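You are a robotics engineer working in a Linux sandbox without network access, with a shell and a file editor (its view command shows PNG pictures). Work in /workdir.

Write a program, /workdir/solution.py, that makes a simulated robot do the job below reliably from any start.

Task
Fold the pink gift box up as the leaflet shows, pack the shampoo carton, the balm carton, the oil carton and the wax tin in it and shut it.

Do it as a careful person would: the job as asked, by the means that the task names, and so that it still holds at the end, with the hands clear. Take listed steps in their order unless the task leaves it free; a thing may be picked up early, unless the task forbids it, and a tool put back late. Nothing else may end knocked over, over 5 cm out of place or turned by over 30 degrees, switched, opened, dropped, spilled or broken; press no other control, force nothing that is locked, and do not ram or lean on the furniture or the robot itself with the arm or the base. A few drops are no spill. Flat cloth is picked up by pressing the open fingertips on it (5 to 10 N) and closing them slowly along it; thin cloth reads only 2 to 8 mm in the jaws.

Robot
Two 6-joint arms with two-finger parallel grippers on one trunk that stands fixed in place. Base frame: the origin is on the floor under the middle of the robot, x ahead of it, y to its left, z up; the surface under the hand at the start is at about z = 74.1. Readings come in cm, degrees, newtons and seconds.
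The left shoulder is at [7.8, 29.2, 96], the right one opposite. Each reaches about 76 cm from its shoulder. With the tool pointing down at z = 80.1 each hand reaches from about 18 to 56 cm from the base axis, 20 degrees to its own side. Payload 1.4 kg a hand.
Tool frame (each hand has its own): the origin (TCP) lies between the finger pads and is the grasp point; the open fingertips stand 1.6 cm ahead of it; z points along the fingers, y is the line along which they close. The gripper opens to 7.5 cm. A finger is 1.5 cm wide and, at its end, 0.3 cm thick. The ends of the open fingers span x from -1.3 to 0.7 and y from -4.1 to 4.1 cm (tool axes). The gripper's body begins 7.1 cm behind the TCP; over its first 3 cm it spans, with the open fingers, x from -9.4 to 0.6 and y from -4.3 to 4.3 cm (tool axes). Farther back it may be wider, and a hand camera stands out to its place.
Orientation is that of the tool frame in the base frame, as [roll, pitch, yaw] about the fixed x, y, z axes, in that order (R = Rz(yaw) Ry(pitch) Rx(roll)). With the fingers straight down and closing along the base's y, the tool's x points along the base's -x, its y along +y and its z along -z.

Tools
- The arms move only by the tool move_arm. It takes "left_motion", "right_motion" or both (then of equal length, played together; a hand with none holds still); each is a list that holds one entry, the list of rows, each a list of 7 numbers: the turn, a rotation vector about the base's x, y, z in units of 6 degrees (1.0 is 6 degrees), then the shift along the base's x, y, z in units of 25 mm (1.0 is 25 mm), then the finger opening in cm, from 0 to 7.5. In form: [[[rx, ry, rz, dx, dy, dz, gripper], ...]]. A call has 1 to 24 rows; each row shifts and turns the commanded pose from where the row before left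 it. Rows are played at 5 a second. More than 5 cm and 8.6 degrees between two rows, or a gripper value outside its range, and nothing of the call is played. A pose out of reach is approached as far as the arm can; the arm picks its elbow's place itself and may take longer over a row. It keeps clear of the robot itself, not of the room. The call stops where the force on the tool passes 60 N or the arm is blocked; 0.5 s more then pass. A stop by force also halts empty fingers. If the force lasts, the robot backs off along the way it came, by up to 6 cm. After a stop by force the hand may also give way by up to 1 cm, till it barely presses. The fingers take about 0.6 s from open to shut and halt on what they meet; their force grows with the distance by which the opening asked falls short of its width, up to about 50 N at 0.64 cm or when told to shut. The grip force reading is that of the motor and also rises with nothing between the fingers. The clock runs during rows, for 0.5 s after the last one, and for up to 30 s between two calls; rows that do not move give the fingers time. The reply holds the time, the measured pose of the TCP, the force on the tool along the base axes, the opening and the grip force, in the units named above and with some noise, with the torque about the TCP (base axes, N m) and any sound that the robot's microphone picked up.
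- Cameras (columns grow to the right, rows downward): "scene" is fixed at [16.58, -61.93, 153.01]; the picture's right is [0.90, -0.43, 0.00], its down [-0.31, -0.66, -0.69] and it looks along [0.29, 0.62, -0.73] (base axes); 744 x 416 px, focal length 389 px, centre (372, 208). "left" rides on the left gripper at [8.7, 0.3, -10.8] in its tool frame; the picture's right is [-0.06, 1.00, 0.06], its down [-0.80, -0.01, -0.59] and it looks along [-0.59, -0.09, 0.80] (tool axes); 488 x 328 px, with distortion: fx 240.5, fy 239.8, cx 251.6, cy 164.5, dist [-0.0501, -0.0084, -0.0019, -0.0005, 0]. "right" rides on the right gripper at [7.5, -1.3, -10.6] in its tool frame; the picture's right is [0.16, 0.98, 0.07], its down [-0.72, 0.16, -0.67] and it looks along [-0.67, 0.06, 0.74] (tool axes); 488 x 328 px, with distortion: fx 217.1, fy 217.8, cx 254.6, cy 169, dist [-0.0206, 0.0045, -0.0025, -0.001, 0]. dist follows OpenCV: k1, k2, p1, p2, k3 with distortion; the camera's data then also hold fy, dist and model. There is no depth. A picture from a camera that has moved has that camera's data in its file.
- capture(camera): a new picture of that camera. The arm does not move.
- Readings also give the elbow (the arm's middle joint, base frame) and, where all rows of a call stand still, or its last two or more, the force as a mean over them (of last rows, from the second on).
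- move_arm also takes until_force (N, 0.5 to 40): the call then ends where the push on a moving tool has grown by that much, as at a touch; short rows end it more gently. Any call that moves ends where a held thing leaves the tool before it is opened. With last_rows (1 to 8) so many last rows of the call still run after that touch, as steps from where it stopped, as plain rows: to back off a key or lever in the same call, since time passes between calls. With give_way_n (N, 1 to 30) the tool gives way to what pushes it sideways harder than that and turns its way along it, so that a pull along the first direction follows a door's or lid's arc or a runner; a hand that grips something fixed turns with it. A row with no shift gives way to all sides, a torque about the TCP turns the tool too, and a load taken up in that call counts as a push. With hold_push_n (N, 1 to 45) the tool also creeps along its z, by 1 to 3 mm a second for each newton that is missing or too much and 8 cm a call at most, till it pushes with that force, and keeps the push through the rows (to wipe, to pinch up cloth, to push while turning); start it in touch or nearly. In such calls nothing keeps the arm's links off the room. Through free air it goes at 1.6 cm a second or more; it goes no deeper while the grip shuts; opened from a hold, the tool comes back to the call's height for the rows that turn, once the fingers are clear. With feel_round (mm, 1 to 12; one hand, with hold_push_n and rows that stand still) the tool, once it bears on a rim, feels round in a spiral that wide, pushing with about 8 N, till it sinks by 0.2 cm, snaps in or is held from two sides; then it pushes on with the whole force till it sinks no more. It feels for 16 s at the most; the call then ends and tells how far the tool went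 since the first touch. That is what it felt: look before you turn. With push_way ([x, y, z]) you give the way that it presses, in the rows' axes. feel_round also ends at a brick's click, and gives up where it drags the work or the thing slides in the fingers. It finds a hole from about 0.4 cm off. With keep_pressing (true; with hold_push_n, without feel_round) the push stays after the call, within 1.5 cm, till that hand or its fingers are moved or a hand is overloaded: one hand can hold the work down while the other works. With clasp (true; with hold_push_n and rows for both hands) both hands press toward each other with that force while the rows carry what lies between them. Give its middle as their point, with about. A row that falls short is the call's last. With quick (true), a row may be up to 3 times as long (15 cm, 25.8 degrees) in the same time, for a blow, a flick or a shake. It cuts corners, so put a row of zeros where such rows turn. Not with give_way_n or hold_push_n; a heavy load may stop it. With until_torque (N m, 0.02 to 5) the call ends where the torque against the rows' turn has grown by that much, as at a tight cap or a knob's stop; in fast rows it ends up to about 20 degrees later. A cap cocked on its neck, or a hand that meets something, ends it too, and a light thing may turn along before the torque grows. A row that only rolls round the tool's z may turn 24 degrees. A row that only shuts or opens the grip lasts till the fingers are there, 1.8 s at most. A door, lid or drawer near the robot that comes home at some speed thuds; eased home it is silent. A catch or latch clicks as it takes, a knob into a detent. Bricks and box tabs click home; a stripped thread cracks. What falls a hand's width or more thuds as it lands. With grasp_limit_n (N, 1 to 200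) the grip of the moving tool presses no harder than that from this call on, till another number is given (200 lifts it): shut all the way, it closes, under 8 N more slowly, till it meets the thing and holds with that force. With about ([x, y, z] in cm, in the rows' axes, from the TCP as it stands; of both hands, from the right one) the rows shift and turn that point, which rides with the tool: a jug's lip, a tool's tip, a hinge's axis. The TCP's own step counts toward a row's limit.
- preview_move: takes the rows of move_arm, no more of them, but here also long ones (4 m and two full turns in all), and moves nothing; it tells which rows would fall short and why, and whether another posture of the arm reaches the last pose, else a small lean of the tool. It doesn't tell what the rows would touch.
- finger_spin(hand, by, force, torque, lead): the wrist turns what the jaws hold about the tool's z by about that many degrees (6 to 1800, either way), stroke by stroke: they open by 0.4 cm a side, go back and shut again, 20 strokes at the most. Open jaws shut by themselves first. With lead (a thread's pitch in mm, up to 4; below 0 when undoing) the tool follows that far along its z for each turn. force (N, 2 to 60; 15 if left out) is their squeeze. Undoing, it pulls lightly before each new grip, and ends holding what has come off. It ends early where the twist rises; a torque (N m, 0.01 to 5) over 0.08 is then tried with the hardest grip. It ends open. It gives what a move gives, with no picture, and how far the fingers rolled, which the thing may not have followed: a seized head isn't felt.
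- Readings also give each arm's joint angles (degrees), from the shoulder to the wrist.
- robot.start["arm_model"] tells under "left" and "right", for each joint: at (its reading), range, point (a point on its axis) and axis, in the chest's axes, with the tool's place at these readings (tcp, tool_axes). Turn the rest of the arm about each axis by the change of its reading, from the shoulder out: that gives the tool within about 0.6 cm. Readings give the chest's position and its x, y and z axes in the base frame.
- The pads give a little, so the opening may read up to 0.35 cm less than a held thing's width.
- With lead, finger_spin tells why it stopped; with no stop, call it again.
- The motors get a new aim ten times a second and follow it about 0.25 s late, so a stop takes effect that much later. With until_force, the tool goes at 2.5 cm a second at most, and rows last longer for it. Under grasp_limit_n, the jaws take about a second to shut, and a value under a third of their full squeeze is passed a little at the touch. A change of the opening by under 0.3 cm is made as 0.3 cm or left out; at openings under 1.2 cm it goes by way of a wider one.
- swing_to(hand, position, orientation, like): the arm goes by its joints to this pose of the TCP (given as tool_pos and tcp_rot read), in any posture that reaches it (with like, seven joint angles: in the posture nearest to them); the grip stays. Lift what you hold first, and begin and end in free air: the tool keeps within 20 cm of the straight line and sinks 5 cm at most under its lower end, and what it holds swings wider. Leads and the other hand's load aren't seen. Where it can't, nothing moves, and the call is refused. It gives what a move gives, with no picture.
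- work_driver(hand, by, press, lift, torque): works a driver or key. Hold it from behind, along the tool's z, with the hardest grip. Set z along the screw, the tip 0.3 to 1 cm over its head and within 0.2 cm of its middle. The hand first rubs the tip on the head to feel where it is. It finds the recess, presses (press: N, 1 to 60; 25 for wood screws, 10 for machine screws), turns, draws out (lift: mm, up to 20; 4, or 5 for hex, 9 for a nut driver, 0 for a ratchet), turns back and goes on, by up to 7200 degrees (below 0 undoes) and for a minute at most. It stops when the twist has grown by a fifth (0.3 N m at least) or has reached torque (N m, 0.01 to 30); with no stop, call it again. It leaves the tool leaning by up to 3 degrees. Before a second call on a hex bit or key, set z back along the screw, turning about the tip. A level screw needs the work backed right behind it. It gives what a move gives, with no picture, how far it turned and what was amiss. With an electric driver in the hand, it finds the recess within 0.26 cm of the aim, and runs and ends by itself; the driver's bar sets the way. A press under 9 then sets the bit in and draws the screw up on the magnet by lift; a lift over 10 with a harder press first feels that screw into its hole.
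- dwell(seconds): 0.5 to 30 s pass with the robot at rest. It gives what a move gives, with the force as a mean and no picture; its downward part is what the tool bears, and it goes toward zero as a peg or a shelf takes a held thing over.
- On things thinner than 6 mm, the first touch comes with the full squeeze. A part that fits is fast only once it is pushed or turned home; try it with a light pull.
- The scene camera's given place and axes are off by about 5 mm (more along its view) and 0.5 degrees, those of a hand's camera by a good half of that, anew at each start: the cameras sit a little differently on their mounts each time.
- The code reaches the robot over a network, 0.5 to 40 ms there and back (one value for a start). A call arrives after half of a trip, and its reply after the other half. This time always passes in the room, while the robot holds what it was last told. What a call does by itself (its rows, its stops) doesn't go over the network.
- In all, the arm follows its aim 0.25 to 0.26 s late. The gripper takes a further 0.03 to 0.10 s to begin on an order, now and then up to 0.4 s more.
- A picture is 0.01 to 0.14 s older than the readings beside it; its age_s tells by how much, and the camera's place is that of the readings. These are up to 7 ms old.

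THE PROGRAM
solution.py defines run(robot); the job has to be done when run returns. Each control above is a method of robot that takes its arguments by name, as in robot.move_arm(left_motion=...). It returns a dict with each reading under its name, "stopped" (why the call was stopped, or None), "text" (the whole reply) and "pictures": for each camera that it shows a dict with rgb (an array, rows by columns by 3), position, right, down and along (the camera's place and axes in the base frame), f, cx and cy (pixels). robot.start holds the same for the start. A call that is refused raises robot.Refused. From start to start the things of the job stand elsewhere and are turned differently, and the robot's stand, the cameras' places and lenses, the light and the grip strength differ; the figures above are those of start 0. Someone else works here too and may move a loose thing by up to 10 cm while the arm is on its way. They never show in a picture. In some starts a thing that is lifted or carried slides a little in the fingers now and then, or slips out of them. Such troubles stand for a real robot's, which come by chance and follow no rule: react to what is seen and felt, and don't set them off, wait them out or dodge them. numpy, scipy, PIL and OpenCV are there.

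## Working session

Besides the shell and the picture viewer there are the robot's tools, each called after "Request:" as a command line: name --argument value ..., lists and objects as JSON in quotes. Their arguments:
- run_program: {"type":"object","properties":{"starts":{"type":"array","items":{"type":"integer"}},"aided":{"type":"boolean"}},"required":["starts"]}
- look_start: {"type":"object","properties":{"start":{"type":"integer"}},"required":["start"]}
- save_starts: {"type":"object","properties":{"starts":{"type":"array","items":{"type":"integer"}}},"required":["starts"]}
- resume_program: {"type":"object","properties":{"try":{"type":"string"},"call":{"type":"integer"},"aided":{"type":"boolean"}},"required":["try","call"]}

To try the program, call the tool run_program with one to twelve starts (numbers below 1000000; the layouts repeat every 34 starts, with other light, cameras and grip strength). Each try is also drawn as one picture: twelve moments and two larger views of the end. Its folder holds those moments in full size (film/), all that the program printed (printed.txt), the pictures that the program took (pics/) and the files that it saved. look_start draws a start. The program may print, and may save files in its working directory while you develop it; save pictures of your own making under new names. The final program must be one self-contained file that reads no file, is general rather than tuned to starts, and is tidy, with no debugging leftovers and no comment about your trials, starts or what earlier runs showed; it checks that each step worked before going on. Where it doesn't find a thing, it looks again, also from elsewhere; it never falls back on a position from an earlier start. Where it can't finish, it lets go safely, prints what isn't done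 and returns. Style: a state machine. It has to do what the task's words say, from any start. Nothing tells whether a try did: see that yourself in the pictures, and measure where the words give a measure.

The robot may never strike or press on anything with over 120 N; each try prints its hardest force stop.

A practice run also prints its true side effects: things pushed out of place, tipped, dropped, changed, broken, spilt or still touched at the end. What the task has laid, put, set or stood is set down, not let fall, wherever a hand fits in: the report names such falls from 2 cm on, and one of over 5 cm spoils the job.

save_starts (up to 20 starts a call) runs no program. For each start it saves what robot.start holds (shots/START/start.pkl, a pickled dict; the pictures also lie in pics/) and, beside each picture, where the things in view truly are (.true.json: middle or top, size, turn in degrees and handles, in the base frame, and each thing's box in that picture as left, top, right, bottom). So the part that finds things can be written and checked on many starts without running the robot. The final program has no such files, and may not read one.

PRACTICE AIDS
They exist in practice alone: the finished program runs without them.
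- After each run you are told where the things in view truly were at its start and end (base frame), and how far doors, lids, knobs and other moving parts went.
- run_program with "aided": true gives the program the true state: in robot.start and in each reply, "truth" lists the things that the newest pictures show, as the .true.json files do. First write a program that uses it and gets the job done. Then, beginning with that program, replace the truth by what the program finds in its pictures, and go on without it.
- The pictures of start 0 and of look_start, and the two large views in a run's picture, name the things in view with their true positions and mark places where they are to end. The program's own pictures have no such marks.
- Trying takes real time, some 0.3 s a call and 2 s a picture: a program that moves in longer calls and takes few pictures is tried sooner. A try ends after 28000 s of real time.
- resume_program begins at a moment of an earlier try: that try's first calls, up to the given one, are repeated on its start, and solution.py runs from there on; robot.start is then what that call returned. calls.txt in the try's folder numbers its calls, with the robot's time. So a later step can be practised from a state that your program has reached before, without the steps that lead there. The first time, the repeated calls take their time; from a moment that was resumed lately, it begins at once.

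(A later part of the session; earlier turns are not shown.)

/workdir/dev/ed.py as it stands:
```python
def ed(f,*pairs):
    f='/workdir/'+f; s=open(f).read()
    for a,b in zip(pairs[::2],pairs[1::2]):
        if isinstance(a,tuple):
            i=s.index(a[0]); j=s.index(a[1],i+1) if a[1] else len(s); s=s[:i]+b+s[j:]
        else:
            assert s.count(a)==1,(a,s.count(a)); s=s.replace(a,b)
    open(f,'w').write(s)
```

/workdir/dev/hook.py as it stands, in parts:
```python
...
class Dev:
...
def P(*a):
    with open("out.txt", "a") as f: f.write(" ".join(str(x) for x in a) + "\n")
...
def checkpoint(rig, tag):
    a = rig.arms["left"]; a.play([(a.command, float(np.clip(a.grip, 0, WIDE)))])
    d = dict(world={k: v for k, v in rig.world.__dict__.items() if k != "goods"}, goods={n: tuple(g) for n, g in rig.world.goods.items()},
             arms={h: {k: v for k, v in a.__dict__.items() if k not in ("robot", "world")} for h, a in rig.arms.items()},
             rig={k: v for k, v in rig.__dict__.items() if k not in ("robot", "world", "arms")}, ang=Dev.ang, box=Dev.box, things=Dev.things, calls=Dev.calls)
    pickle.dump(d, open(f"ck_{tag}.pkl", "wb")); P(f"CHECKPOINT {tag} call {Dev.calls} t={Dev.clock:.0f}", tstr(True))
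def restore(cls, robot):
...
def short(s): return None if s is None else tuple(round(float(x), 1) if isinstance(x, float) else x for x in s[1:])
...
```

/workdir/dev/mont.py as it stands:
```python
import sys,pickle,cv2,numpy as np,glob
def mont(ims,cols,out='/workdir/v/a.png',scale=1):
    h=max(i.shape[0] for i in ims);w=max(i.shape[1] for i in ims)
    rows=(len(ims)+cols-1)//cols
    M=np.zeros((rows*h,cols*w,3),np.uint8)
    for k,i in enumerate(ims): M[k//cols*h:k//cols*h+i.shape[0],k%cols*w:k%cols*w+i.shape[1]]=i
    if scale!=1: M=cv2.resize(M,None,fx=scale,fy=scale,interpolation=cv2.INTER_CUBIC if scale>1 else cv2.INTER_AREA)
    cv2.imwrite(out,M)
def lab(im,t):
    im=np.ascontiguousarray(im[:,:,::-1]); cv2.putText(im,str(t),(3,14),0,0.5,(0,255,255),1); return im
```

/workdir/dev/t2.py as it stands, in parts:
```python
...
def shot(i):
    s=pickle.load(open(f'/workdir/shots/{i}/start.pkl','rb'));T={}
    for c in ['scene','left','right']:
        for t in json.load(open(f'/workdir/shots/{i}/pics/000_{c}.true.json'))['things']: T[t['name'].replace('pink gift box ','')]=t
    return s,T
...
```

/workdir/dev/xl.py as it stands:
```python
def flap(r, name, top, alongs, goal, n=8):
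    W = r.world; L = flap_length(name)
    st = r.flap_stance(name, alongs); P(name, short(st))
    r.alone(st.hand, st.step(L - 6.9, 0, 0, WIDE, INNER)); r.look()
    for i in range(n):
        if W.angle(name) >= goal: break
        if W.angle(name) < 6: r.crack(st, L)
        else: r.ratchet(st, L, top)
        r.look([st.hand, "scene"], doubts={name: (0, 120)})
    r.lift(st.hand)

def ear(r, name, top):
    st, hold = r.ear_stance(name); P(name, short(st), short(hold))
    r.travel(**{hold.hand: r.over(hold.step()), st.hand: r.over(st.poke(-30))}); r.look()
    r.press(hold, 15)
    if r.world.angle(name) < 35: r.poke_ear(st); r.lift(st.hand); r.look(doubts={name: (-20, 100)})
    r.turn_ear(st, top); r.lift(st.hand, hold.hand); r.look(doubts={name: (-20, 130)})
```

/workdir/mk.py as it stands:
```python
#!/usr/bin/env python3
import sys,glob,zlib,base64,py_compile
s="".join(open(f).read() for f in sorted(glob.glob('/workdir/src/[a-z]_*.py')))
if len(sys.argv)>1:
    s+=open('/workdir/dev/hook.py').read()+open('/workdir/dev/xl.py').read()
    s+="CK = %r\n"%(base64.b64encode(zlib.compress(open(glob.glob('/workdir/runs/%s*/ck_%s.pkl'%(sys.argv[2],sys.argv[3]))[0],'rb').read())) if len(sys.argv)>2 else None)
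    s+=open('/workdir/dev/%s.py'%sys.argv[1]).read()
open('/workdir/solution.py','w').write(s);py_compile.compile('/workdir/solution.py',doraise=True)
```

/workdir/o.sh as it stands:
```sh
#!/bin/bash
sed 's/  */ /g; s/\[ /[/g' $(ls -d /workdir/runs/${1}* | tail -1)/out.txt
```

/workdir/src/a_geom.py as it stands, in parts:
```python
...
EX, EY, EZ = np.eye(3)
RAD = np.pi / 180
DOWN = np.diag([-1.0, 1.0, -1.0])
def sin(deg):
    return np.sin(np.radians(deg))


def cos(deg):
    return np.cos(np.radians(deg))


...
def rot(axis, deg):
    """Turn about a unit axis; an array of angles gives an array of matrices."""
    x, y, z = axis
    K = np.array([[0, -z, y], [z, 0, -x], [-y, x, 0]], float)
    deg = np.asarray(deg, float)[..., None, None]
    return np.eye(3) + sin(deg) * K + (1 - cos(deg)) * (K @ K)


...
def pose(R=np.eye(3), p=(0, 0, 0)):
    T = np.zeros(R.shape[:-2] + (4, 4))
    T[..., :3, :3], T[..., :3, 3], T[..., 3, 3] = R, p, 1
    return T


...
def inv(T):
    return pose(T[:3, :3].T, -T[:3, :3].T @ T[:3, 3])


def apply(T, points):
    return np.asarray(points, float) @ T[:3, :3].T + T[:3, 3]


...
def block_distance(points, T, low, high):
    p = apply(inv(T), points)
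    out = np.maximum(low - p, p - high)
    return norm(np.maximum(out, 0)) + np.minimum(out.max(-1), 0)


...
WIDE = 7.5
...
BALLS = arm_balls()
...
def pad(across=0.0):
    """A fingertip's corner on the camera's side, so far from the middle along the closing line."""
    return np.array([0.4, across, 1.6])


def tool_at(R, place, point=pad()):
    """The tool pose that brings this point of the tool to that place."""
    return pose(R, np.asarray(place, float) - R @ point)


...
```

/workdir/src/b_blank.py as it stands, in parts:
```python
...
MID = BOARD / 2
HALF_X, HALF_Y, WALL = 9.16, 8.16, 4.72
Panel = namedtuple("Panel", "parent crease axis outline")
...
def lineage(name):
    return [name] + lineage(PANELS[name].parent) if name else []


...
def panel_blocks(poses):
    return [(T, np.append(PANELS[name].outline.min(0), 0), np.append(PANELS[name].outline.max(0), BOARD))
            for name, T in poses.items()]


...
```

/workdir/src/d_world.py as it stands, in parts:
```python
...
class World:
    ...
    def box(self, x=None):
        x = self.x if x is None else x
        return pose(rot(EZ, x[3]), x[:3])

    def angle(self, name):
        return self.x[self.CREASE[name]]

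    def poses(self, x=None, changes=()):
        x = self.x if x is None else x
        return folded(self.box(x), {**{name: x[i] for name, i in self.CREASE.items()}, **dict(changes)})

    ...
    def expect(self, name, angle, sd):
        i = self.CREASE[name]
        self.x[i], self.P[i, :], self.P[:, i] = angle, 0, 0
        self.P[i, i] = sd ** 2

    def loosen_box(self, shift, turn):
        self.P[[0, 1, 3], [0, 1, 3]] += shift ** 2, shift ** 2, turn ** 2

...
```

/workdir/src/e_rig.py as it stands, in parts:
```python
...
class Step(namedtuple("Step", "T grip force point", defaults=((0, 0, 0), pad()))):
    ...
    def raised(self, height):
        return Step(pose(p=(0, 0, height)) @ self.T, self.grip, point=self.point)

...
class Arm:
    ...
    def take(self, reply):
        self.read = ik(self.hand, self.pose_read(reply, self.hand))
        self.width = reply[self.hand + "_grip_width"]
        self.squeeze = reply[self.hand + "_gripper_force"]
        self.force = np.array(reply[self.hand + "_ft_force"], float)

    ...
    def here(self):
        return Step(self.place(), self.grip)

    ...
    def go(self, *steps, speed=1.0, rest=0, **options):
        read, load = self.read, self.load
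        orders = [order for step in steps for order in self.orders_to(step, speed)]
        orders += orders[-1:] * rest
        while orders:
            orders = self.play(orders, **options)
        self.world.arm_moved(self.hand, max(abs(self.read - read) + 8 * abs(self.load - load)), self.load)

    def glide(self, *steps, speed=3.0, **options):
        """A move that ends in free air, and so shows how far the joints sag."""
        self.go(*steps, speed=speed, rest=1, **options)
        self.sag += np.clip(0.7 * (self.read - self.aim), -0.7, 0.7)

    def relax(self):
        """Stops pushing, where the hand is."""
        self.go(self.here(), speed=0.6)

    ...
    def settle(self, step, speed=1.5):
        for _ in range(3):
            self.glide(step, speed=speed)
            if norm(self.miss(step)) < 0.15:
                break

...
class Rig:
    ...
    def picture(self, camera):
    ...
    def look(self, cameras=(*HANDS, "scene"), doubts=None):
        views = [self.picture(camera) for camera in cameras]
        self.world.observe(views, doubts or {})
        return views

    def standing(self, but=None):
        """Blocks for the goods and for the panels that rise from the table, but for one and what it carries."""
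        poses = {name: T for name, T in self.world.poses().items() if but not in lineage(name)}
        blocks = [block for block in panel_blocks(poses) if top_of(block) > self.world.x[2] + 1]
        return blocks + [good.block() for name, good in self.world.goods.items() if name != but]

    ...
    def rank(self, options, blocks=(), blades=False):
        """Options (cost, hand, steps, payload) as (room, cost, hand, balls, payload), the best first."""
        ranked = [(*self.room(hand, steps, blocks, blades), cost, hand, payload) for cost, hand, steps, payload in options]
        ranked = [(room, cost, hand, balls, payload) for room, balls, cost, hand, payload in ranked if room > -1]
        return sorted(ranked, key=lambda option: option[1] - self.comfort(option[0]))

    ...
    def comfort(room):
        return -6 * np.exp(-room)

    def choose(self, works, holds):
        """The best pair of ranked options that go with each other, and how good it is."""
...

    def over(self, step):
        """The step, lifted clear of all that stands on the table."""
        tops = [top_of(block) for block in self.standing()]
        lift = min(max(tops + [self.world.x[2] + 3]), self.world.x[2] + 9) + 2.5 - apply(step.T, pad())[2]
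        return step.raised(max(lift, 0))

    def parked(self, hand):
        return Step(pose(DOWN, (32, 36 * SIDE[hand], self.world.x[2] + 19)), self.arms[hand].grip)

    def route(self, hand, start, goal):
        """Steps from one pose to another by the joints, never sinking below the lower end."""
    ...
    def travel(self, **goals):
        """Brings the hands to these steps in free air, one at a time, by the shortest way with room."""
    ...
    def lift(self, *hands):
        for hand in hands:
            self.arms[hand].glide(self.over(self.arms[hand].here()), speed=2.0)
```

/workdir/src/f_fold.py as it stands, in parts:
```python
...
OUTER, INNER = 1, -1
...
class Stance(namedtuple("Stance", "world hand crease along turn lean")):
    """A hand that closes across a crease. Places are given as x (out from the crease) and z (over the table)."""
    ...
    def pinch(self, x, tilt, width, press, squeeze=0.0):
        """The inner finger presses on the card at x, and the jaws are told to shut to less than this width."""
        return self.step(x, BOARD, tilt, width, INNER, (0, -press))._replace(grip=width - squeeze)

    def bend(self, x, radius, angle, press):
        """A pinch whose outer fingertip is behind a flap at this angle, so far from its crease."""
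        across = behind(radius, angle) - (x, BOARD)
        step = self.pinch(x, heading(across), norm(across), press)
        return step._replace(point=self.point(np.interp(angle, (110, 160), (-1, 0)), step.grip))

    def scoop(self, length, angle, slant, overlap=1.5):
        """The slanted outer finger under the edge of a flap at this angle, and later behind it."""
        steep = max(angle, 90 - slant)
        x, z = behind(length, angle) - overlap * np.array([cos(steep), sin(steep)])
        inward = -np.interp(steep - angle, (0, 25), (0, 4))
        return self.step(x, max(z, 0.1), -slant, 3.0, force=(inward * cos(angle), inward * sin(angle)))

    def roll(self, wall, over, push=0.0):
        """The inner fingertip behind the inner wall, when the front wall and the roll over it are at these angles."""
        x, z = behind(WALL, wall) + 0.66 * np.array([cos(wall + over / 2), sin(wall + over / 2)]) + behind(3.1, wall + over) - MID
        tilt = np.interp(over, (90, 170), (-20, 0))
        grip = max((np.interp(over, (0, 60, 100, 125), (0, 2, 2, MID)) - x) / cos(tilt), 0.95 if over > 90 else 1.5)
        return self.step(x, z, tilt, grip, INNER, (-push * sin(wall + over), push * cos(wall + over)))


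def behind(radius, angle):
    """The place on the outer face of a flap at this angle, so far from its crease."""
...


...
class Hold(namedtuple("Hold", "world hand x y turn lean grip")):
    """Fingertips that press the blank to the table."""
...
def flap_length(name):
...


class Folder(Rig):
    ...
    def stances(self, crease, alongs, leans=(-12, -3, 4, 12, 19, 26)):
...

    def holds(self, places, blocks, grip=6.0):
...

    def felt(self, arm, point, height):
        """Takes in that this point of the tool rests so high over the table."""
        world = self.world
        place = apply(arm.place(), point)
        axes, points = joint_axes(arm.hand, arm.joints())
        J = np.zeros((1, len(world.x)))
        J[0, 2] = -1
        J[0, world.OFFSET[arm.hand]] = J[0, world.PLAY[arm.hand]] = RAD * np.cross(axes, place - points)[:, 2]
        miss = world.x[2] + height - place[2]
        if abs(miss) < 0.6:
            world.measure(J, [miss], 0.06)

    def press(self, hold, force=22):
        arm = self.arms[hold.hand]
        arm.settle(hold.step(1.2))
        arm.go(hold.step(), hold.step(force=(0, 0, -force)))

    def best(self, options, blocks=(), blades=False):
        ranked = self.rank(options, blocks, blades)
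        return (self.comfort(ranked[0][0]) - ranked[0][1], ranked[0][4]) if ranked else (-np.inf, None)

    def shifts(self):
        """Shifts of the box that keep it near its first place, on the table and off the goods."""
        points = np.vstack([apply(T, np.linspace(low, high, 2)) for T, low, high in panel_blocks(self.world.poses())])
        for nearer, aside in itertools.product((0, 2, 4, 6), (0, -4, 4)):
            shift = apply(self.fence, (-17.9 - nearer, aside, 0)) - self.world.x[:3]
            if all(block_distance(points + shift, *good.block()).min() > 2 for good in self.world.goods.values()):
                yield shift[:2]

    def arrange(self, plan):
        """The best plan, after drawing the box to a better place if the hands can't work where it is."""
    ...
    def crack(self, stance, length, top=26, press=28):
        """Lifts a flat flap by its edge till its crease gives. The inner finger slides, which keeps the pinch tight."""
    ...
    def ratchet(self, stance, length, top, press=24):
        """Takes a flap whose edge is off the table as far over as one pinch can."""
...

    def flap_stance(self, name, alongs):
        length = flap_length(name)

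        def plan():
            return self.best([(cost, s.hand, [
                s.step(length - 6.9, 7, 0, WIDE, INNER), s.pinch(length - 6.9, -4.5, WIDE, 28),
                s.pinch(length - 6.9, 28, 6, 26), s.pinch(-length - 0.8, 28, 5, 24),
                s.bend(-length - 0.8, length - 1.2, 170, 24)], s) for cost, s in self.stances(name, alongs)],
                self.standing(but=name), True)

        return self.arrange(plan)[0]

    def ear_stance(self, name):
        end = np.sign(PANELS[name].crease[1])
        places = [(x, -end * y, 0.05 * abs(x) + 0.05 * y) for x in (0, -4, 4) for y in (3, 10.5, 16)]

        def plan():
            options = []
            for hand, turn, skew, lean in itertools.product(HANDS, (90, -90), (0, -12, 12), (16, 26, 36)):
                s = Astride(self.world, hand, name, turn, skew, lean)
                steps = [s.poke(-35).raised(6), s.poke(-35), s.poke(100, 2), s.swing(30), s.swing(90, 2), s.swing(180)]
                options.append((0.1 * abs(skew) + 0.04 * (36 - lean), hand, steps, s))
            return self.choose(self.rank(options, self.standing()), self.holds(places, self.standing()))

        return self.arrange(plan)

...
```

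```bash
cd /workdir && python3 - <<'E'
exec(open('dev/ed.py').read())
ed('src/f_fold.py', ('    def scoop(','    def roll('), '''    def scoop(self, length, angle, push=0.0, overlap=1.8):
        """The slanted outer finger under the edge of a flap at this angle, and later behind it."""
        steep = max(angle, 65)
        x, z = behind(length, angle) - overlap * np.array([cos(steep), sin(steep)])
        inward = -np.interp(steep - angle, (0, 25), (0, push))
        return self.step(x, max(z, 0.1), -25, 3.0, force=(inward * cos(angle), inward * sin(angle)))

''', ('    def flap_stance(','    def ear_stance('), '''    def flap_options(self, name, alongs):
        length = flap_length(name)
        return self.rank([(cost + 2 * (s.lean < -5 and self.world.angle(name) < 6), s.hand, [
            s.step(length - 7, 7, 0, WIDE, INNER), s.pinch(length - 7, -4.5, WIDE, 28),
            s.pinch(length - 6.5, 28, 6, 26), s.pinch(-length - 0.8, 28, 5, 24),
            s.bend(-length - 0.8, length - 1.2, 170, 24)], s) for cost, s in self.stances(name, alongs)],
            self.standing(but="back" if "lid" in lineage(name) else name), True)

    def flap_stance(self, name, alongs):
        return self.arrange(lambda: self.best(self.flap_options(name, alongs)))[0]

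    def tray_holds(self, blocks=()):
        return self.holds([(x, y, 0.1 * abs(x)) for x in (0, -3, 3) for y in (-3, 0)], self.standing() + list(blocks))

    def raise_back(self):
        length = 23.6

        def plan():
            works = self.rank([(cost, s.hand, [s.scoop(length + 1.5, 0).raised(6), *[s.scoop(length, a) for a in (0, 30, 60, 90)],
                                               s.scoop(length + 4, 50)], s)
                               for cost, s in self.stances("back", (0, -3, 3, -5.5, 5.5), (-12, 4, 20, 35))], self.standing("back"))
            return self.choose(works, self.tray_holds(panel_blocks(self.world.poses(changes={"back": 90}))[4:7]))

        stance, hold = self.arrange(plan)
        arm = self.arms[stance.hand]
        self.take_hold(hold, stance.hand, stance.scoop(length + 1.5, 0))
        arm.settle(stance.scoop(length + 1.8, 0).raised(0.3))
        arm.go(*[stance.scoop(length, angle, 1) for angle in (5, 8, 12, 18, 25, 32)], speed=0.7)
        arm.go(*[stance.scoop(length, angle) for angle in range(40, 91, 10)], speed=1.5)
        arm.go(*[stance.scoop(length, angle) for angle in range(80, 49, -10)], stance.scoop(length + 4, 50), speed=1.5)
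        self.lift(hold.hand)

    def take_hold(self, hold, hand, step, force=20):
        """One hand holds the box down, and the other waits over its first step."""
        self.travel(**{hold.hand: self.over(hold.step()), hand: self.over(step)})
        self.look()
        self.press(hold, force)
        self.world.loosen_box(0.3, 1)

    def bear_down(self, stance, x):
        """Brings the springy lid down near the table with the inner finger."""
        world, step = self.world, stance.step(x, 2.5, -4.4, WIDE, INNER)
        place = apply(inv(world.box()) @ step.T, step.point)
        arc = [apply(world.poses(changes={"back": angle})["back"], place) for angle in np.linspace(world.angle("back"), 0, 4)]
        self.arms[stance.hand].glide(*[step._replace(T=tool_at(step.T[:3, :3], p, step.point)) for p in arc], speed=1.5)
        world.expect("back", min(world.angle("back"), 2.2 / (place[1] - HALF_Y) / RAD), 3)

''', ('    def best(','    def shifts('), '''    def best(self, ranked):
        return (self.comfort(ranked[0][0]) - ranked[0][1], ranked[0][4]) if ranked else (-np.inf, None)

''', ('    def felt(','    def press('), '')
ed('src/e_rig.py', ('    def over(','    def parked('), '''    def over(self, step):
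        """The step, lifted clear of all that stands on the table."""
        step = step.raised(max(self.world.x[2] + WALL + 2.8 - apply(step.T, pad())[2], 0))
        balls = BALLS[BALLS[:, 0] == 6]
        places = apply(step.T, balls[:, 1:4] + np.outer(balls[:, 5], EY) * step.grip / 2)
        lifts = np.arange(0, 20.0)
        close = [(block_distance(places + lifts[:, None, None] * EZ, *block) - balls[:, 4]).min(1) < 2 for block in self.standing()]
        return step.raised(max(lifts[np.any(close, 0)], default=-1) + 1 if close else 0)

''')
ed('dev/xl.py', "def ear(", '''def lidflap(r, name, top, alongs, goal, n=8):
    W = r.world; L = flap_length(name)
    st, hold = r.arrange(lambda: r.choose(r.flap_options(name, alongs), r.tray_holds())); P(name, short(st), short(hold))
    r.take_hold(hold, st.hand, st.step(L - 7, 0, 0, WIDE, INNER), 12)
    r.bear_down(st, L - 7)
    for i in range(n):
        if W.angle(name) >= goal: break
        if W.angle(name) < 6: r.crack(st, L)
        else: r.ratchet(st, L, top)
        r.look([st.hand, "scene"], doubts={name: (0, 120)})
    W.expect("back", 25, 5)
    r.lift(st.hand, hold.hand); r.look(doubts={"back": (0, 50)})

def ear(''')
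E
cat > dev/x1.py <<'E'
def main(robot):
    r = restore(Folder, robot); Dev.verbose = 1; W = r.world
    for n in ("front ear-", "front ear+", "back ear+"): W.expect(n, Dev.ang[n], 1)
    W.loosen_box(1.5, 3); r.look()
    flap(r, "flap", 175, (0, 2, -2), 8, 3)
    r.raise_back(); r.look(doubts={"back": (0, 60)}); checkpoint(r, "back")
    lidflap(r, "wing+", 178, (0, 2, -2), 88); checkpoint(r, "w1")
E
./mk.py x1 037 locked
```

```text
(no output)
```

Request:
resume_program --try "037_start14" --call 525 --aided true

```text
start 14: the program ran to its end; ended at 816 s after 93 calls; force stops 0; side effects: none; picture: runs/042_start14/film.png
truly, at the start (base frame, cm): pink gift box middle [39.6, -3.4, 74.2], turned -9.0 degrees; shampoo carton middle [37.3, -35.5, 75.2], turned -90.0 degrees; pink gift box inside top [39.6, -3.3, 74.4], turned -9.0 degrees; balm carton middle [54.0, 34.3, 75.1], turned 18.0 degrees; oil carton middle [52.1, -31.5, 75.1], turned -6.0 degrees; wax tin middle [44.3, 46.0, 75.2], turned -179.0 degrees; pink gift box left lid wing middle [32.6, 18.8, 74.2], turned to 0.0 degrees (shut 90.0, open 0.0); pink gift box lid middle [42.9, 16.8, 74.2], turned to 0.0 degrees (shut 90.0, open 0.0); pink gift box left back ear middle [29.9, 8.8, 74.2], turned to 0.0 degrees (shut 90.0, open 0.0); pink gift box lid flap middle [44.4, 26.3, 74.2], turned to 0.0 degrees (shut 90.0, open 0.0); pink gift box back wall middle [41.3, 7.0, 74.2], turned to -0.0 degrees (shut 90.0, open 0.0); pink gift box left front ear middle [26.5, -12.2, 74.2], turned to -0.0 degrees (shut 90.0, open 0.0); pink gift box wall top middle [37.5, -16.5, 74.2], turned to -0.0 degrees (shut 90.0, open 0.0); pink gift box right lid wing middle [53.3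, 15.5, 74.2], turned to 0.0 degrees (shut 90.0, open 0.0); pink gift box front wall middle [37.9, -13.8, 74.2], turned to -0.0 degrees (shut 90.0, open 0.0); pink gift box inner wall middle [37.0, -19.1, 74.2], turned to 0.0 degrees (shut 90.0, open 0.0)
truly, at the end (base frame, cm): pink gift box middle [35.5, -3.7, 74.2], turned -14.0 degrees; shampoo carton middle [37.3, -35.5, 75.2], turned -90.0 degrees; pink gift box inside top [35.6, -3.5, 74.4], turned -14.0 degrees; balm carton middle [54.0, 34.3, 75.1], turned 18.0 degrees; oil carton middle [52.1, -31.5, 75.1], turned -6.0 degrees; wax tin middle [44.3, 46.0, 75.2], turned -179.0 degrees; pink gift box wall top middle [33.6, -11.3, 79.0], turned to 78.7 degrees (shut 90.0, open 0.0); pink gift box inner wall middle [33.7, -10.9, 76.8], turned to 100.3 degrees (shut 90.0, open 0.0); pink gift box front wall middle [33.5, -11.6, 76.6], turned to 89.5 degrees (shut 90.0, open 0.0); pink gift box right lid wing middle [48.8, 14.2, 77.2], turned to 95.4 degrees (shut 90.0, open 0.0); pink gift box right front ear middle [39.7, -12.8, 76.6], turned to 89.6 degrees (shut 90.0, open 0.0); pink gift box right side middle [44.4, -5.9, 76.6], turned to 89.1 degrees (shut 90.0, open 0.0); pink gift box left side middle [26.6, -1.4, 76.6], turned to 88.7 degrees (shut 90.0, open 0.0); pink gift box lid flap middle [42.8, 25.2, 77.1], turned to 18.5 degrees (shut 90.0, open 0.0); pink gift box lid middle [40.5, 16.2, 75.4], turned to 4.1 degrees (shut 90.0, open 0.0); pink gift box right back ear middle [43.7, 2.2, 76.6], turned to 92.4 degrees (shut 90.0, open 0.0)
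truly, parts that move: pink gift box left lid wing turns from 90 (shut) to 0 (open) degrees: 0 at the start, 0 to 0.2 on the way, 0.2 at the end; pink gift box lid turns from 90 (shut) to 0 (open) degrees: 0 at the start, 0 to 41 on the way, 4.1 at the end; pink gift box left back ear turns from 90 (shut) to 0 (open) degrees: 0 at the start, 0 to 92.3 on the way, 92.1 at the end; pink gift box lid flap turns from 90 (shut) to 0 (open) degrees: 0 at the start, 0 to 43.9 on the way, 18.5 at the end; pink gift box back wall turns from 90 (shut) to 0 (open) degrees: -0 at the start, -0 to 14.5 on the way, 2.7 at the end; pink gift box left front ear turns from 90 (shut) to 0 (open) degrees: -0 at the start, -0 to 89.6 on the way, 89.6 at the end; pink gift box wall top turns from 90 (shut) to 0 (open) degrees: -0 at the start, -0 to 78.8 on the way, 78.7 at the end; pink gift box right lid wing turns from 90 (shut) to 0 (open) degrees: 0 at the start, 0 to 172 on the way, 95.4 at the end
```

```bash
cd /workdir && ./o.sh | cut -c1-130
```

```text
 look#0 c528 lrs sup 0.69 [-0.1 -2. 0.2 -0.7] s+:85/89
flap ('left', 'flap', 0, -90, 4)
 look#1 c533 lrs sup 0.80 [-0.4 -1.8 0.2 -1.4] 
 look#2 c535 l sup 0.96 [-0.5 -1.8 0.2 -1.6] 
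 l [-0. 26.2 0.7] m [-0. 0. 0.4] F [2 -5 -31] g5.7/7 flap=44
 l [-0.1 26. 0.6] m [-0.1 -0.2 0.3] F [-1 -3 -29] g6.2/0 flap=17
 look#3 c545 ls sup 0.85 [-0.7 -1.5 0.2 -2.3] flap:17/17
 l [-0.1 28.2 10.8] m [-0.1 0.7 -0.1] F [-1 -3 1] g3.0/1 lid=14 flap=26
 l [-0.5 8.7 22.1] m [-0.5 0.4 0.2] F [3 -3 1] g3.0/0 lid=41 flap=24
 l [-0.2 25.5 19.7] m [-0.2 0.3 0.1] F [2 1 2] g3.0/0 flap=19
 r [-0.2 -2.8 7.8] m [0.1 0.1 0.3] F [1 1 1] g5.9/0 box=35.6,-3.6,-14,t0
 look#5 c563 lrs sup 0.81 [-0.7 -1.3 0.2 -2. ] lid:0/13 back:26/14
CHECKPOINT back call 564 t=749 lid=13 be-=92 flap=19 back=14 fe-=90 rim=79 front=90 inner=100 s-=89 be+=92 s+=89 fe+=90 box=35.6,-
wing+ ('left', 'wing+', 2, -90, 4) ('right', 0, -3, 90, 20, 6.0)
 l [5.5 23.6 2.9] m [0. -0.2 0.4] F [0 0 0] g7.5/0 lid=8
 look#7 c574 l sup 0.93 [-0.5 -1.4 0.2 -2.5] back:4/14
 l [5.3 23.6 1. ] m [-0.2 -0.2 -0.1] F [-4 -1 0] g7.5/0 lid=3
 l [5.4 23.8 0.8] m [-0. 0. 0.5] F [-2 1 -8] g7.5/0 lid=1
 l [6.3 23.6 0.3] m [-0.3 -0.2 0. ] F [-7 0 -27] g5.6/10 w+=45
 l [6.2 23.6 0.2] m [-0.5 -0.2 -0.1] F [-4 0 -28] g6.3/0 w+=17
 l [6.5 23.8 2.8] m [-0. 0. 0.3] F [0 0 0] g7.5/0 lid=4
 look#8 c588 ls sup 0.89 [-0.7 -1.5 0.2 -2.2] back:6/14 w+:16/17
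 l [5.6 23.9 0.8] m [0.2 0.1 0.5] F [7 0 -26] g7.4/0 lid=0
 l [6. 24. 0.4] m [0.6 0.2 0.1] F [-2 -1 -24] g5.8/10 w+=45
 l [6.3 23.8 0.5] m [0.9 -0. 0.2] F [-3 -2 -20] g5.0/9 w+=71
 l [6.7 23.9 0.5] m [1.3 0.1 0.2] F [-1 0 -23] g7.4/0 w+=33
 l [5.6 24. 2.4] m [-0.1 0.2 -0.1] F [0 0 0] g7.5/0 lid=4
 look#9 c599 ls sup 0.89 [-0.7 -1.5 0.2 -2.3] lid:-1/4 back:8/14 w+:34/33 front:86/90
 l [4.7 23.7 0.6] m [-0.2 -0.1 0.3] F [-1 0 -27] g7.5/0 lid=0
 l [4.7 24. 0.5] m [-0.3 0.2 0.2] F [0 1 -25] g6.1/6 w+=69
 l [4.4 23.8 0.2] m [-0.5 0. -0.1] F [-2 0 -22] g4.2/0 w+=106
 l [5.9 23.9 0.8] m [0.1 0.1 0.5] F [3 1 -27] g1.8/0 w+=172
 l [4.7 24. 0.3] m [-0.2 0.2 -0. ] F [-1 1 -22] g3.9/0 w+=113
 l [4.7 23.9 0.5] m [-0.2 0.1 0.2] F [2 -1 -25] g7.4/0 w+=95
 l [4.9 23.8 2.6] m [-0.3 0. 0.1] F [2 0 -1] g7.5/0 lid=4
 look#10 c612 ls sup 0.79 [-0.8 -1.5 0.2 -2.2] lid:-1/4 flap:22/18 back:7/14 w+:90/95 front:86/90
 l [8.7 24. 10.3] m [-0.1 0.1 -0.2] F [0 0 1] g7.5/0 back=3
 look#11 c617 lrs sup 0.88 [-0.8 -1.4 0.2 -2.2] lid:-1/4 back:7/3 w+:90/95 front:86/90
CHECKPOINT w1 call 618 t=816 lid=4 be-=92 flap=18 back=3 fe-=90 rim=79 w+=95 front=90 inner=100 s-=89 be+=92 s+=89 fe+=90 box=35.5
END call 618 t=816 lid=4 be-=92 flap=18 back=3 fe-=90 rim=79 w+=95 front=90 inner=100 s-=89 be+=92 s+=89 fe+=90 box=35.5,-3.7,-14,
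```

```bash
cd /workdir && python3 - <<'E'
exec(open('dev/ed.py').read())
ed('src/f_fold.py', '''    def roll(self''', '''    def heave(self, angle):
        """The shut fingers under the lid's far end, and later behind it, as it rises with the back wall."""
        steep = max(angle, 66)
        x, z = behind(WALL + LID, angle) - np.interp(angle, (0, 60), (1.5, 7)) * np.array([cos(steep), sin(steep)])
        inward = -np.interp(angle, (40, 66), (1, 0))
        return self.step(x, max(z, 0.4), -40, 0.5, INNER, (inward * cos(angle), inward * sin(angle)))

    def lower(self, angle, radius, force=(0, 0)):
        """The shut fingers on the lid, when the back wall stands and the lid is at this angle to it."""
        x, z = behind(radius, 90 + angle) + (0, WALL)
        return self.step(x, z, np.interp(angle, (0, 70), (-40, -5)), 0.5, INNER, force)

    def roll(self''', '''    def take_hold(''', '''    def shut_lid(self):
        def plan():
            works = self.rank([(cost, s.hand, [s.step(WALL + LID + 2, 7, -40, 0.5), *[s.heave(a) for a in (0, 30, 60, 85)],
                                               s.lower(45, 9), s.lower(90, 13.5, (0, -20))], s)
                               for cost, s in self.stances("back", (0, -2, 2), (-12, 4, 20, 35))], self.standing("back"))
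            stops = [Hold(self.world, hand, 0, -HALF_Y - 1.2, turn, lean * cos(turn), 7.0)
                     for hand in HANDS for turn in (0, 180) for lean in (20, 35)]
            stops = [Hold(self.world, hand, 0, -HALF_Y - 0.9, turn, lean, 7.0)
                     for hand in HANDS for turn, lean in ((90, 30), (90, 40), (-90, -15), (-90, -25))]
            return self.choose(works, self.rank([(0, h.hand, [h.step(0, (0, 0, -8)), h.step(7.5)], h) for h in stops]))

        stance, stop = self.arrange(plan)
        P(short(stance), short(stop))
        arm = self.arms[stance.hand]
        start = stance.step(WALL + LID + 2, 0.7, -40, 0.5, INNER)
        self.take_hold(stop, stance.hand, start, 10)
        arm.settle(start)
        arm.go(*[stance.heave(angle) for angle in (3, 6, 10, 15, 22, 30)], speed=0.7)
        self.picture("scene")
        arm.go(*[stance.heave(angle) for angle in range(40, 91, 10)], speed=1.2)
        self.picture("scene")
        for angle in (20, 40, 55, 70, 80, 90):
            arm.go(stance.lower(angle, 8.3 + angle / 45), speed=0.7)
            self.picture("scene")
        for f in (3, 8, 20):
            arm.go(stance.lower(90, 13.5, (-2, -f)), speed=0.7)
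            self.picture("scene")
        arm.relax()
        self.lift(stance.hand, stop.hand)

    def take_hold(''')
ed('src/b_blank.py', "HALF_X, HALF_Y, WALL = 9.16, 8.16, 4.72", "HALF_X, HALF_Y, WALL, LID = 9.16, 8.16, 4.72, 15.29")
E
python3 - <<'E'
exec(open('/workdir/dev/t2.py').read())
for turn,lean in ((90,30),(90,-30),(-90,30),(-90,-30)):
    R=rot(EZ,turn)@DOWN@rot(EY,-lean); print(turn,lean,'camera dir',R[:,0],'body dir',-R[:,2])
S=[]
for i in range(34):
    s,T=shot(i); S.append([T[n]['size'] if n in T else [np.nan]*3 for n in ('shampoo carton','balm carton','oil carton','wax tin')])
print(np.array(S).reshape(34,-1)[:14]); print(np.nanmean(S,0), np.nanmax(S,0)); print(T['wax tin'], T['inside'])
E
```

```text
90 30 camera dir [-0.   -0.87 -0.5 ] body dir [-0.   -0.5   0.87]
90 -30 camera dir [-0.   -0.87  0.5 ] body dir [0.   0.5  0.87]
-90 30 camera dir [-0.    0.87 -0.5 ] body dir [-0.    0.5   0.87]
-90 -30 camera dir [-0.    0.87  0.5 ] body dir [ 0.   -0.5   0.87]
[[ 9.6  4.2  2.3 11.1  3.8  2.1  8.2  2.7  2.3  5.2  5.2  2.4]
 [ 9.2  4.1  2.2 11.2  3.8  2.3  7.6  2.5  2.2  5.2  5.2  2.3]
 [10.   4.4  2.2 10.8  3.7  2.3  8.1  2.6  2.1  5.5  5.5  2.2]
 [10.1  4.4  2.2 10.3  3.5  2.4  7.6  2.5  2.4  5.4  5.4  2.2]
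 [10.   4.4  2.4 10.7  3.7  2.3  8.6  2.8  2.1  5.5  5.5  2.3]
 [10.6  4.7  2.1 10.7  3.7  2.1  8.1  2.6  2.3  5.5  5.5  2.1]
 [ 9.8  4.3  2.1 10.6  3.6  2.2  7.7  2.5  2.3  5.3  5.3  2.2]
 [10.3  4.5  2.2 11.1  3.8  2.3  7.8  2.5  2.2  5.6  5.6  2.1]
 [10.8  4.7  2.3 11.1  3.8  2.2  7.7  2.5  2.3  5.5  5.5  2.3]
 [ 9.5  4.2  2.2 10.8  3.7  2.2  8.5  2.8  2.2  4.9  4.9  2. ]
 [10.4  4.6  2.3 10.1  3.5  2.3  8.4  2.7  2.3  4.9  4.9  2. ]
 [ 9.7  4.3  2.3 11.3  3.9  2.2  7.7  2.5  2.1  5.6  5.6  2.1]
 [10.3  4.5  2.  10.3  3.5  2.2  7.4  2.4  2.1  5.5  5.5  2.1]
 [ 9.5  4.2  2.4 11.3  3.9  2.1  7.6  2.5  2.1  5.2  5.2  2.3]]
[[10.09  4.44  2.24]
 [10.66  3.65  2.21]
 [ 7.99  2.59  2.21]
 [ 5.26  5.26  2.21]] [[10.8  4.8  2.4]
 [11.3  3.9  2.4]
 [ 8.6  2.8  2.4]
 [ 5.6  5.6  2.4]]
{'name': 'wax tin', 'centre': [40.1, 34.1, 74.7], 'size': [4.9, 4.9, 2.2], 'yaw': 70.0, 'tilt': 0, 'foot_top_z': [73.6, 75.8]} {'name': 'pink gift box inside', 'top': [44.8, -6.6, 73.9], 'size': [15.6, 12.6], 'yaw': -2.0}
```

```bash
cd /workdir && python3 - <<'E'
exec(open('dev/ed.py').read())
ed('src/f_fold.py', ("            stops = [Hold(self.world, hand, 0, -HALF_Y - 1.2", "\n        stance, stop ="), '''            sweep = [block for lid in (20, 45, 70, 90) for block in panel_blocks(self.world.poses(changes={"back": 90, "lid": lid}))[5:7]]
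            return self.choose(works, self.holds([(0, -HALF_Y - 0.9, 0)], self.standing() + sweep, 0.5))
''')
E
cat > dev/x1.py <<'E'
def main(robot):
    r = restore(Folder, robot); Dev.verbose = 1; W = r.world
    lidflap(r, "wing-", 178, (0, 2, -2), 88)
    lidflap(r, "flap", 178, (0, 2, -2), 96, 5); checkpoint(r, "tucks")
    Dev.verbose = 2
    r.shut_lid(); r.picture("scene"); r.picture("left"); r.picture("right")
E
./mk.py x1 042 w1
```

```text
(no output)
```

Request:
resume_program --try "042_start14" --call 618 --aided true

```text
start 14: the program ran to its end; ended at 998 s after 144 calls; force stops 0; side effects: care box lid is still touched; picture: runs/043_start14/film.png
truly, at the start (base frame, cm): pink gift box middle [39.6, -3.4, 74.2], turned -9.0 degrees; shampoo carton middle [37.3, -35.5, 75.2], turned -90.0 degrees; pink gift box inside top [39.6, -3.3, 74.4], turned -9.0 degrees; balm carton middle [54.0, 34.3, 75.1], turned 18.0 degrees; oil carton middle [52.1, -31.5, 75.1], turned -6.0 degrees; wax tin middle [44.3, 46.0, 75.2], turned -179.0 degrees; pink gift box left lid wing middle [32.6, 18.8, 74.2], turned to 0.0 degrees (shut 90.0, open 0.0); pink gift box lid middle [42.9, 16.8, 74.2], turned to 0.0 degrees (shut 90.0, open 0.0); pink gift box left back ear middle [29.9, 8.8, 74.2], turned to 0.0 degrees (shut 90.0, open 0.0); pink gift box lid flap middle [44.4, 26.3, 74.2], turned to 0.0 degrees (shut 90.0, open 0.0); pink gift box back wall middle [41.3, 7.0, 74.2], turned to -0.0 degrees (shut 90.0, open 0.0); pink gift box left front ear middle [26.5, -12.2, 74.2], turned to -0.0 degrees (shut 90.0, open 0.0); pink gift box wall top middle [37.5, -16.5, 74.2], turned to -0.0 degrees (shut 90.0, open 0.0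); pink gift box right lid wing middle [53.3, 15.5, 74.2], turned to 0.0 degrees (shut 90.0, open 0.0); pink gift box front wall middle [37.9, -13.8, 74.2], turned to -0.0 degrees (shut 90.0, open 0.0); pink gift box inner wall middle [37.0, -19.1, 74.2], turned to 0.0 degrees (shut 90.0, open 0.0)
truly, at the end (base frame, cm): pink gift box middle [35.5, -3.5, 74.2], turned -15.0 degrees; shampoo carton middle [37.3, -35.5, 75.2], turned -90.0 degrees; balm carton middle [54.0, 34.3, 75.1], turned 18.0 degrees; oil carton middle [52.1, -31.5, 75.1], turned -6.0 degrees; wax tin middle [44.3, 46.0, 75.2], turned -179.0 degrees; pink gift box lid flap middle [33.8, -10.0, 80.5], turned to 99.0 degrees (shut 90.0, open 0.0); pink gift box wall top middle [33.5, -11.1, 79.0], turned to 80.6 degrees (shut 90.0, open 0.0); pink gift box front wall middle [33.4, -11.4, 76.6], turned to 89.5 degrees (shut 90.0, open 0.0); pink gift box inner wall middle [33.6, -10.8, 76.7], turned to 98.5 degrees (shut 90.0, open 0.0); pink gift box lid middle [35.7, -2.7, 80.7], turned to 78.9 degrees (shut 90.0, open 0.0); pink gift box right side middle [44.4, -5.8, 76.6], turned to 89.5 degrees (shut 90.0, open 0.0); pink gift box left lid wing middle [27.3, -1.2, 79.0], turned to 96.9 degrees (shut 90.0, open 0.0); pink gift box left side middle [26.6, -1.2, 76.6], turned to 89.5 degrees (shut 90.0, open 0.0); pink gift box back wall middle [37.6, 4.4, 76.6], turned to 88.0 degrees (shut 90.0, open 0.0); leaflet middle [72.6, 0.1, 87.4], turned -101.0 degrees
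truly, parts that move: pink gift box left lid wing turns from 90 (shut) to 0 (open) degrees: 0 at the start, 0 to 172 on the way, 96.9 at the end; pink gift box lid turns from 90 (shut) to 0 (open) degrees: 0 at the start, 0 to 92.1 on the way, 78.9 at the end; pink gift box left back ear turns from 90 (shut) to 0 (open) degrees: 0 at the start, 0 to 92.3 on the way, 92.1 at the end; pink gift box lid flap turns from 90 (shut) to 0 (open) degrees: 0 at the start, 0 to 172 on the way, 99 at the end; pink gift box back wall turns from 90 (shut) to 0 (open) degrees: -0 at the start, -0 to 90.6 on the way, 88 at the end; pink gift box left front ear turns from 90 (shut) to 0 (open) degrees: -0 at the start, -0 to 89.6 on the way, 89.6 at the end; pink gift box wall top turns from 90 (shut) to 0 (open) degrees: -0 at the start, -0 to 80.6 on the way, 80.6 at the end; pink gift box right lid wing turns from 90 (shut) to 0 (open) degrees: 0 at the start, 0 to 172 on the way, 95.3 at the end
```

```bash
cd /workdir && ./o.sh | cut -c1-130
```

```text
wing- ('left', 'wing-', -2, -90, -3) ('right', 0, -3, 90, 20, 6.0)
 look#0 c623 lrs sup 0.89 [-0.8 -1.4 0.2 -2.4] lid:1/4 front:86/90
 look#1 c628 l sup 0.94 [-0.8 -1.5 0.2 -2.4] lid:1/4 front:86/90
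 l [-5.4 24. 0.5] m [0. 0.2 0.2] F [-1 -1 -9] g7.5/0 lid=2
 l [-5.8 23.8 0. ] m [-0.3 0. -0.3] F [-6 0 -27] g7.4/0 lid=0
 l [-6.5 24. 0.5] m [0.2 0.2 0.3] F [9 1 -28] g5.7/6 w-=46
 l [-6.2 24. 0.4] m [0.5 0.2 0.1] F [4 0 -27] g6.2/0 w-=18
 l [-6.4 24. 2.6] m [0.1 0.2 0.1] F [-1 0 1] g7.5/0 lid=4
 look#2 c640 ls sup 0.92 [-0.8 -1.4 0.2 -2.8] w-:16/18 front:85/90
 l [-5.8 24.1 0.2] m [-0.4 0.3 -0.1] F [-6 -1 -25] g7.4/0 lid=1
 l [-6.1 24. 0.3] m [-0.7 0.2 0. ] F [1 -1 -26] g5.7/17 w-=40
 l [-6.6 23.9 0.5] m [-1.2 0.1 0.2] F [0 0 -26] g4.9/12 w-=62
 l [-6.6 23.9 0.4] m [-1.2 0.1 0.1] F [-1 0 -26] g7.4/0 w-=29
 l [-5.7 23.8 2.4] m [0. -0. -0.1] F [0 1 1] g7.5/0 lid=4
 look#3 c649 ls sup 0.92 [-0.8 -1.5 0.2 -2.7] w-:29/29 front:85/90
 l [-5.6 23.8 0.1] m [-0.5 -0. -0.2] F [-1 1 -25] g7.5/0 lid=0
 l [-5.2 23.9 0.4] m [-0.1 0.1 0.1] F [-1 -2 -22] g5.7/12 w-=61
 l [-4.9 23.9 0.3] m [0.2 0.1 0. ] F [1 1 -24] g4.0/0 w-=99
 l [-6.6 23.9 1.1] m [-0.7 0.1 0.7] F [-2 -1 -30] g1.9/17 w-=142
 l [-5.3 23.9 0.6] m [-0.2 0.1 0.3] F [-1 0 -24] g3.8/0 w-=104
 l [-5.3 23.9 0.4] m [-0.2 0.1 0.1] F [-1 0 -25] g7.4/0 w-=82
 l [-5.1 23.7 2.7] m [0.3 -0.1 0.2] F [-1 0 1] g7.5/0 lid=4
 look#4 c661 ls sup 0.91 [-0.8 -1.5 0.2 -2.6] w-:83/82 front:86/90
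 l [-4.4 23.8 0.4] m [-0.3 -0. 0.1] F [1 -1 -24] g7.5/0 lid=0
 l [-5.5 23.9 0.5] m [-0.3 0.1 0.2] F [-2 0 -23] g2.3/1 w-=172
 l [-4.2 23.8 0.6] m [-0.1 0. 0.3] F [-1 -1 -24] g4.8/0 w-=104
 l [-4.2 24. 0.5] m [-0.1 0.2 0.2] F [-1 0 -23] g7.4/0 w-=97
 l [-3.9 23.8 2.8] m [0.5 0. 0.3] F [0 0 1] g7.5/0 lid=4
 look#5 c672 ls sup 0.89 [-0.8 -1.5 0.2 -2.7] w-:97/97 front:86/90
 look#6 c677 lrs sup 0.91 [-0.8 -1.5 0.2 -2.7] back:4/3 front:86/90
flap ('left', 'flap', 0, -90, 4) ('right', 0, -3, 90, 20, 6.0)
 look#7 c682 lrs sup 0.88 [-0.9 -1.5 0.2 -2.7] front:86/90
 l [-0. 25. 0.5] m [-0. 0.2 0.2] F [-1 -1 -25] g7.5/0 lid=0
 l [0.1 24.9 0.6] m [0.1 0.1 0.3] F [1 1 -25] g6.1/14 flap=50
 l [0. 24.8 0.6] m [0. -0. 0.3] F [0 0 -25] g5.1/8 flap=79
 l [0.1 25.2 0.6] m [0.1 0.3 0.3] F [-2 1 -25] g7.4/0 flap=37
 l [0.3 25. 2.8] m [0.3 -0.2 0.3] F [-3 0 2] g7.5/0 lid=4
 look#8 c695 ls sup 0.93 [-0.8 -1.5 0.2 -2.6] flap:37/37 front:86/90
 l [0.1 24.3 0.5] m [0.1 0. 0.2] F [-2 0 -26] g7.5/0 lid=0
 l [0.2 24.2 0.5] m [0.2 -0.1 0.3] F [0 2 -24] g5.6/10 flap=72
 l [0.2 24. 0.5] m [0.2 -0.3 0.2] F [2 -1 -25] g4.2/0 flap=103
 l [0.2 25.3 0.8] m [0.2 0.1 0.5] F [0 3 -25] g2.0/14 flap=167
 l [0.2 24.3 0.7] m [0.2 -0. 0.4] F [-2 0 -25] g4.1/0 flap=108
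 l [0.1 24.2 0.5] m [0.1 -0.1 0.2] F [-2 0 -26] g7.4/0 flap=94
 l [0.1 24.4 2.5] m [0.1 -0.2 0. ] F [-1 0 -1] g7.5/0 lid=4
 look#9 c706 ls sup 0.90 [-0.8 -1.5 0.2 -2.6] flap:95/94 front:86/90
 l [0. 23.6 0.6] m [0. 0.1 0.3] F [1 -1 -27] g7.5/0 lid=0
 l [-0. 24.7 0.8] m [-0. 0.1 0.4] F [0 1 -26] g2.2/0 flap=172
 l [0.1 23.6 0.7] m [0.1 0.1 0.4] F [-1 1 -24] g4.8/0 flap=107
 l [0. 23.6 0.6] m [0. 0. 0.3] F [-1 1 -25] g7.4/0 flap=99
 l [-0. 23.6 2.4] m [-0. -0.3 -0.1] F [-4 1 1] g7.5/0 lid=4
 look#10 c716 ls sup 0.92 [-0.8 -1.4 0.2 -2.6] flap:100/99 front:86/90
 look#11 c721 lrs sup 0.93 [-0.8 -1.4 0.2 -2.5] back:5/3
CHECKPOINT tucks call 722 t=956 w-=97 lid=4 be-=92 flap=99 back=3 fe-=90 rim=79 w+=95 front=90 inner=100 s-=89 be+=92 s+=89 fe+=90
('left', 'back', -2, -90, 4) ('right', 0, -9.1, 300, -20, 0.5)
 r [-0.8 -8.1 7.7] m [-0.4 0.1 0.2] F [0 0 1] g0.5/0 
 l [1.9 30.3 7.5] m [-0.1 -0.1 -0. ] F [0 1 0] g0.5/0 
 look#12 c727 lrs sup 0.80 [-0.8 -1.5 0.2 -2.6] 
 r [-0.2 -8.6 4.6] m [-0.2 0.4 3.4] F [0 13 -23] g0.5/0 
 r [-0.2 -8.6 4.6] m [-0.2 0.5 3.4] F [-1 13 -26] g0.5/0 
 r [-0.2 -8.5 4.6] m [-0.2 0.6 3.4] F [-3 16 -28] g0.5/0 
 >> heard: click, click
 r [-0.5 -8.6 4.1] m [-0.5 0.4 3.8] F [-2 21 -45] g0.5/0 
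 l [1.8 30.2 0.6] m [-0.2 -0. -0.1] F [1 1 0] g0.5/0 
 l [1.8 30.2 0.6] m [-0.2 -0. -0.1] F [1 0 -1] g0.5/0 
 l [1.8 30.2 0.6] m [-0.2 -0.1 -0.1] F [0 0 0] g0.5/0 
 l [2.2 24. 6. ] m [0.2 0.2 -0.1] F [0 -1 0] g0.5/0 lid=15
 l [2.3 8.6 13.4] m [0.3 0.3 0.3] F [-1 -2 0] g0.5/0 lid=38 back=63
 l [2.3 5.6 13.6] m [0.3 0.3 0.4] F [2 -2 0] g0.5/0 lid=35 back=78
 l [2.2 2.5 12.5] m [0.2 0.1 0.5] F [4 -2 -1] g0.5/0 lid=37 back=91
 l [2.3 0.9 10.9] m [0.3 0.4 0.5] F [2 -2 0] g0.5/0 lid=52
 l [2.3 -0.4 8.9] m [0.3 0.6 0.5] F [6 -4 0] g0.5/0 lid=66
 l [2.3 -1. 7.4] m [0.3 0.8 0.6] F [0 -2 -2] g0.5/0 lid=76
 l [2.2 -1.3 5.7] m [0.2 0.8 0.7] F [0 -2 -2] g0.5/1 lid=86
 l [2.1 -3. 5.6] m [0.1 2.4 0.6] F [3 -6 -4] g0.5/0 lid=88
 l [2.2 -3.1 5.6] m [0.2 2.2 0.6] F [4 -8 -10] g0.5/0 
 l [2.2 -3.2 5.1] m [0.2 2.1 0.1] F [-4 -3 -20] g0.5/0 lid=92 rim=81
 l [2.1 -2.8 5.2] m [-0.1 0.2 0.1] F [3 -2 0] g0.5/0 back=89 inner=98
 l [2.2 -2.8 7.9] m [0.1 0. 0.4] F [0 0 0] g0.5/0 lid=78
 r [-2.1 -7.8 5.9] m [-1.2 0. -1.6] F [0 1 1] g0.5/0 
END call 762 t=998 w-=97 lid=79 be-=92 flap=99 back=88 fe-=90 rim=81 w+=95 front=90 inner=98 s-=90 be+=92 s+=90 fe+=90 box=35.5,-3
```

```bash
cd /workdir && tail -8 runs/043_start14/calls.txt; cat > dev/x1.py <<'E'
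def main(robot):
    r = restore(Folder, robot); Dev.verbose = 0; W = r.world; Dev.calls = 762
    for a in r.arms.values():
        a.take(robot.start); a.command = a.aim = a.read; a.grip = 0.5
    W.expect("back", 90, 1); W.expect("lid", 60, 1)
    a = r.arms["right"]; h = a.here(); a.glide(h._replace(T=pose(p=W.box()[:3, 1] * -5) @ h.T), speed=1); a.glide(a.here().raised(6))
    st = Stance(W, "left", "back", -2, -90, 4); arm = r.arms["left"]
    def free(tag):
        arm.go(*[st.lower(x, 10) for x in (70, 55, 40)]); r.picture("scene"); P(tag, Dev.clock, Dev.ang["back"], Dev.ang["lid"], Dev.ang["rim"], Dev.box["centre"])
    def shut():
        arm.go(*[st.lower(x, 10) for x in (55, 70, 80)], st.lower(90, 10, (-1, -8)), speed=0.7)
    free("start"); robot.dwell(seconds=30); r.picture("scene"); P(Dev.ang["back"], Dev.ang["lid"])
    shut(); r.picture("scene"); P("shut", Dev.ang["back"], Dev.ang["lid"]); free("once")
    shut()
    for i in range(4): robot.dwell(seconds=30)
    free("held")
    for i in range(6):
        shut(); arm.go(*[st.lower(x, 10) for x in (70, 55)])
    free("repeats")
E
./mk.py x1 043 tucks
```

```text
755 993.8 s move_arm
756 993.8 s capture
757 995.1 s move_arm
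758 996.3 s move_arm
759 997.8 s move_arm
760 997.8 s capture
761 997.9 s capture
762 997.9 s capture
```

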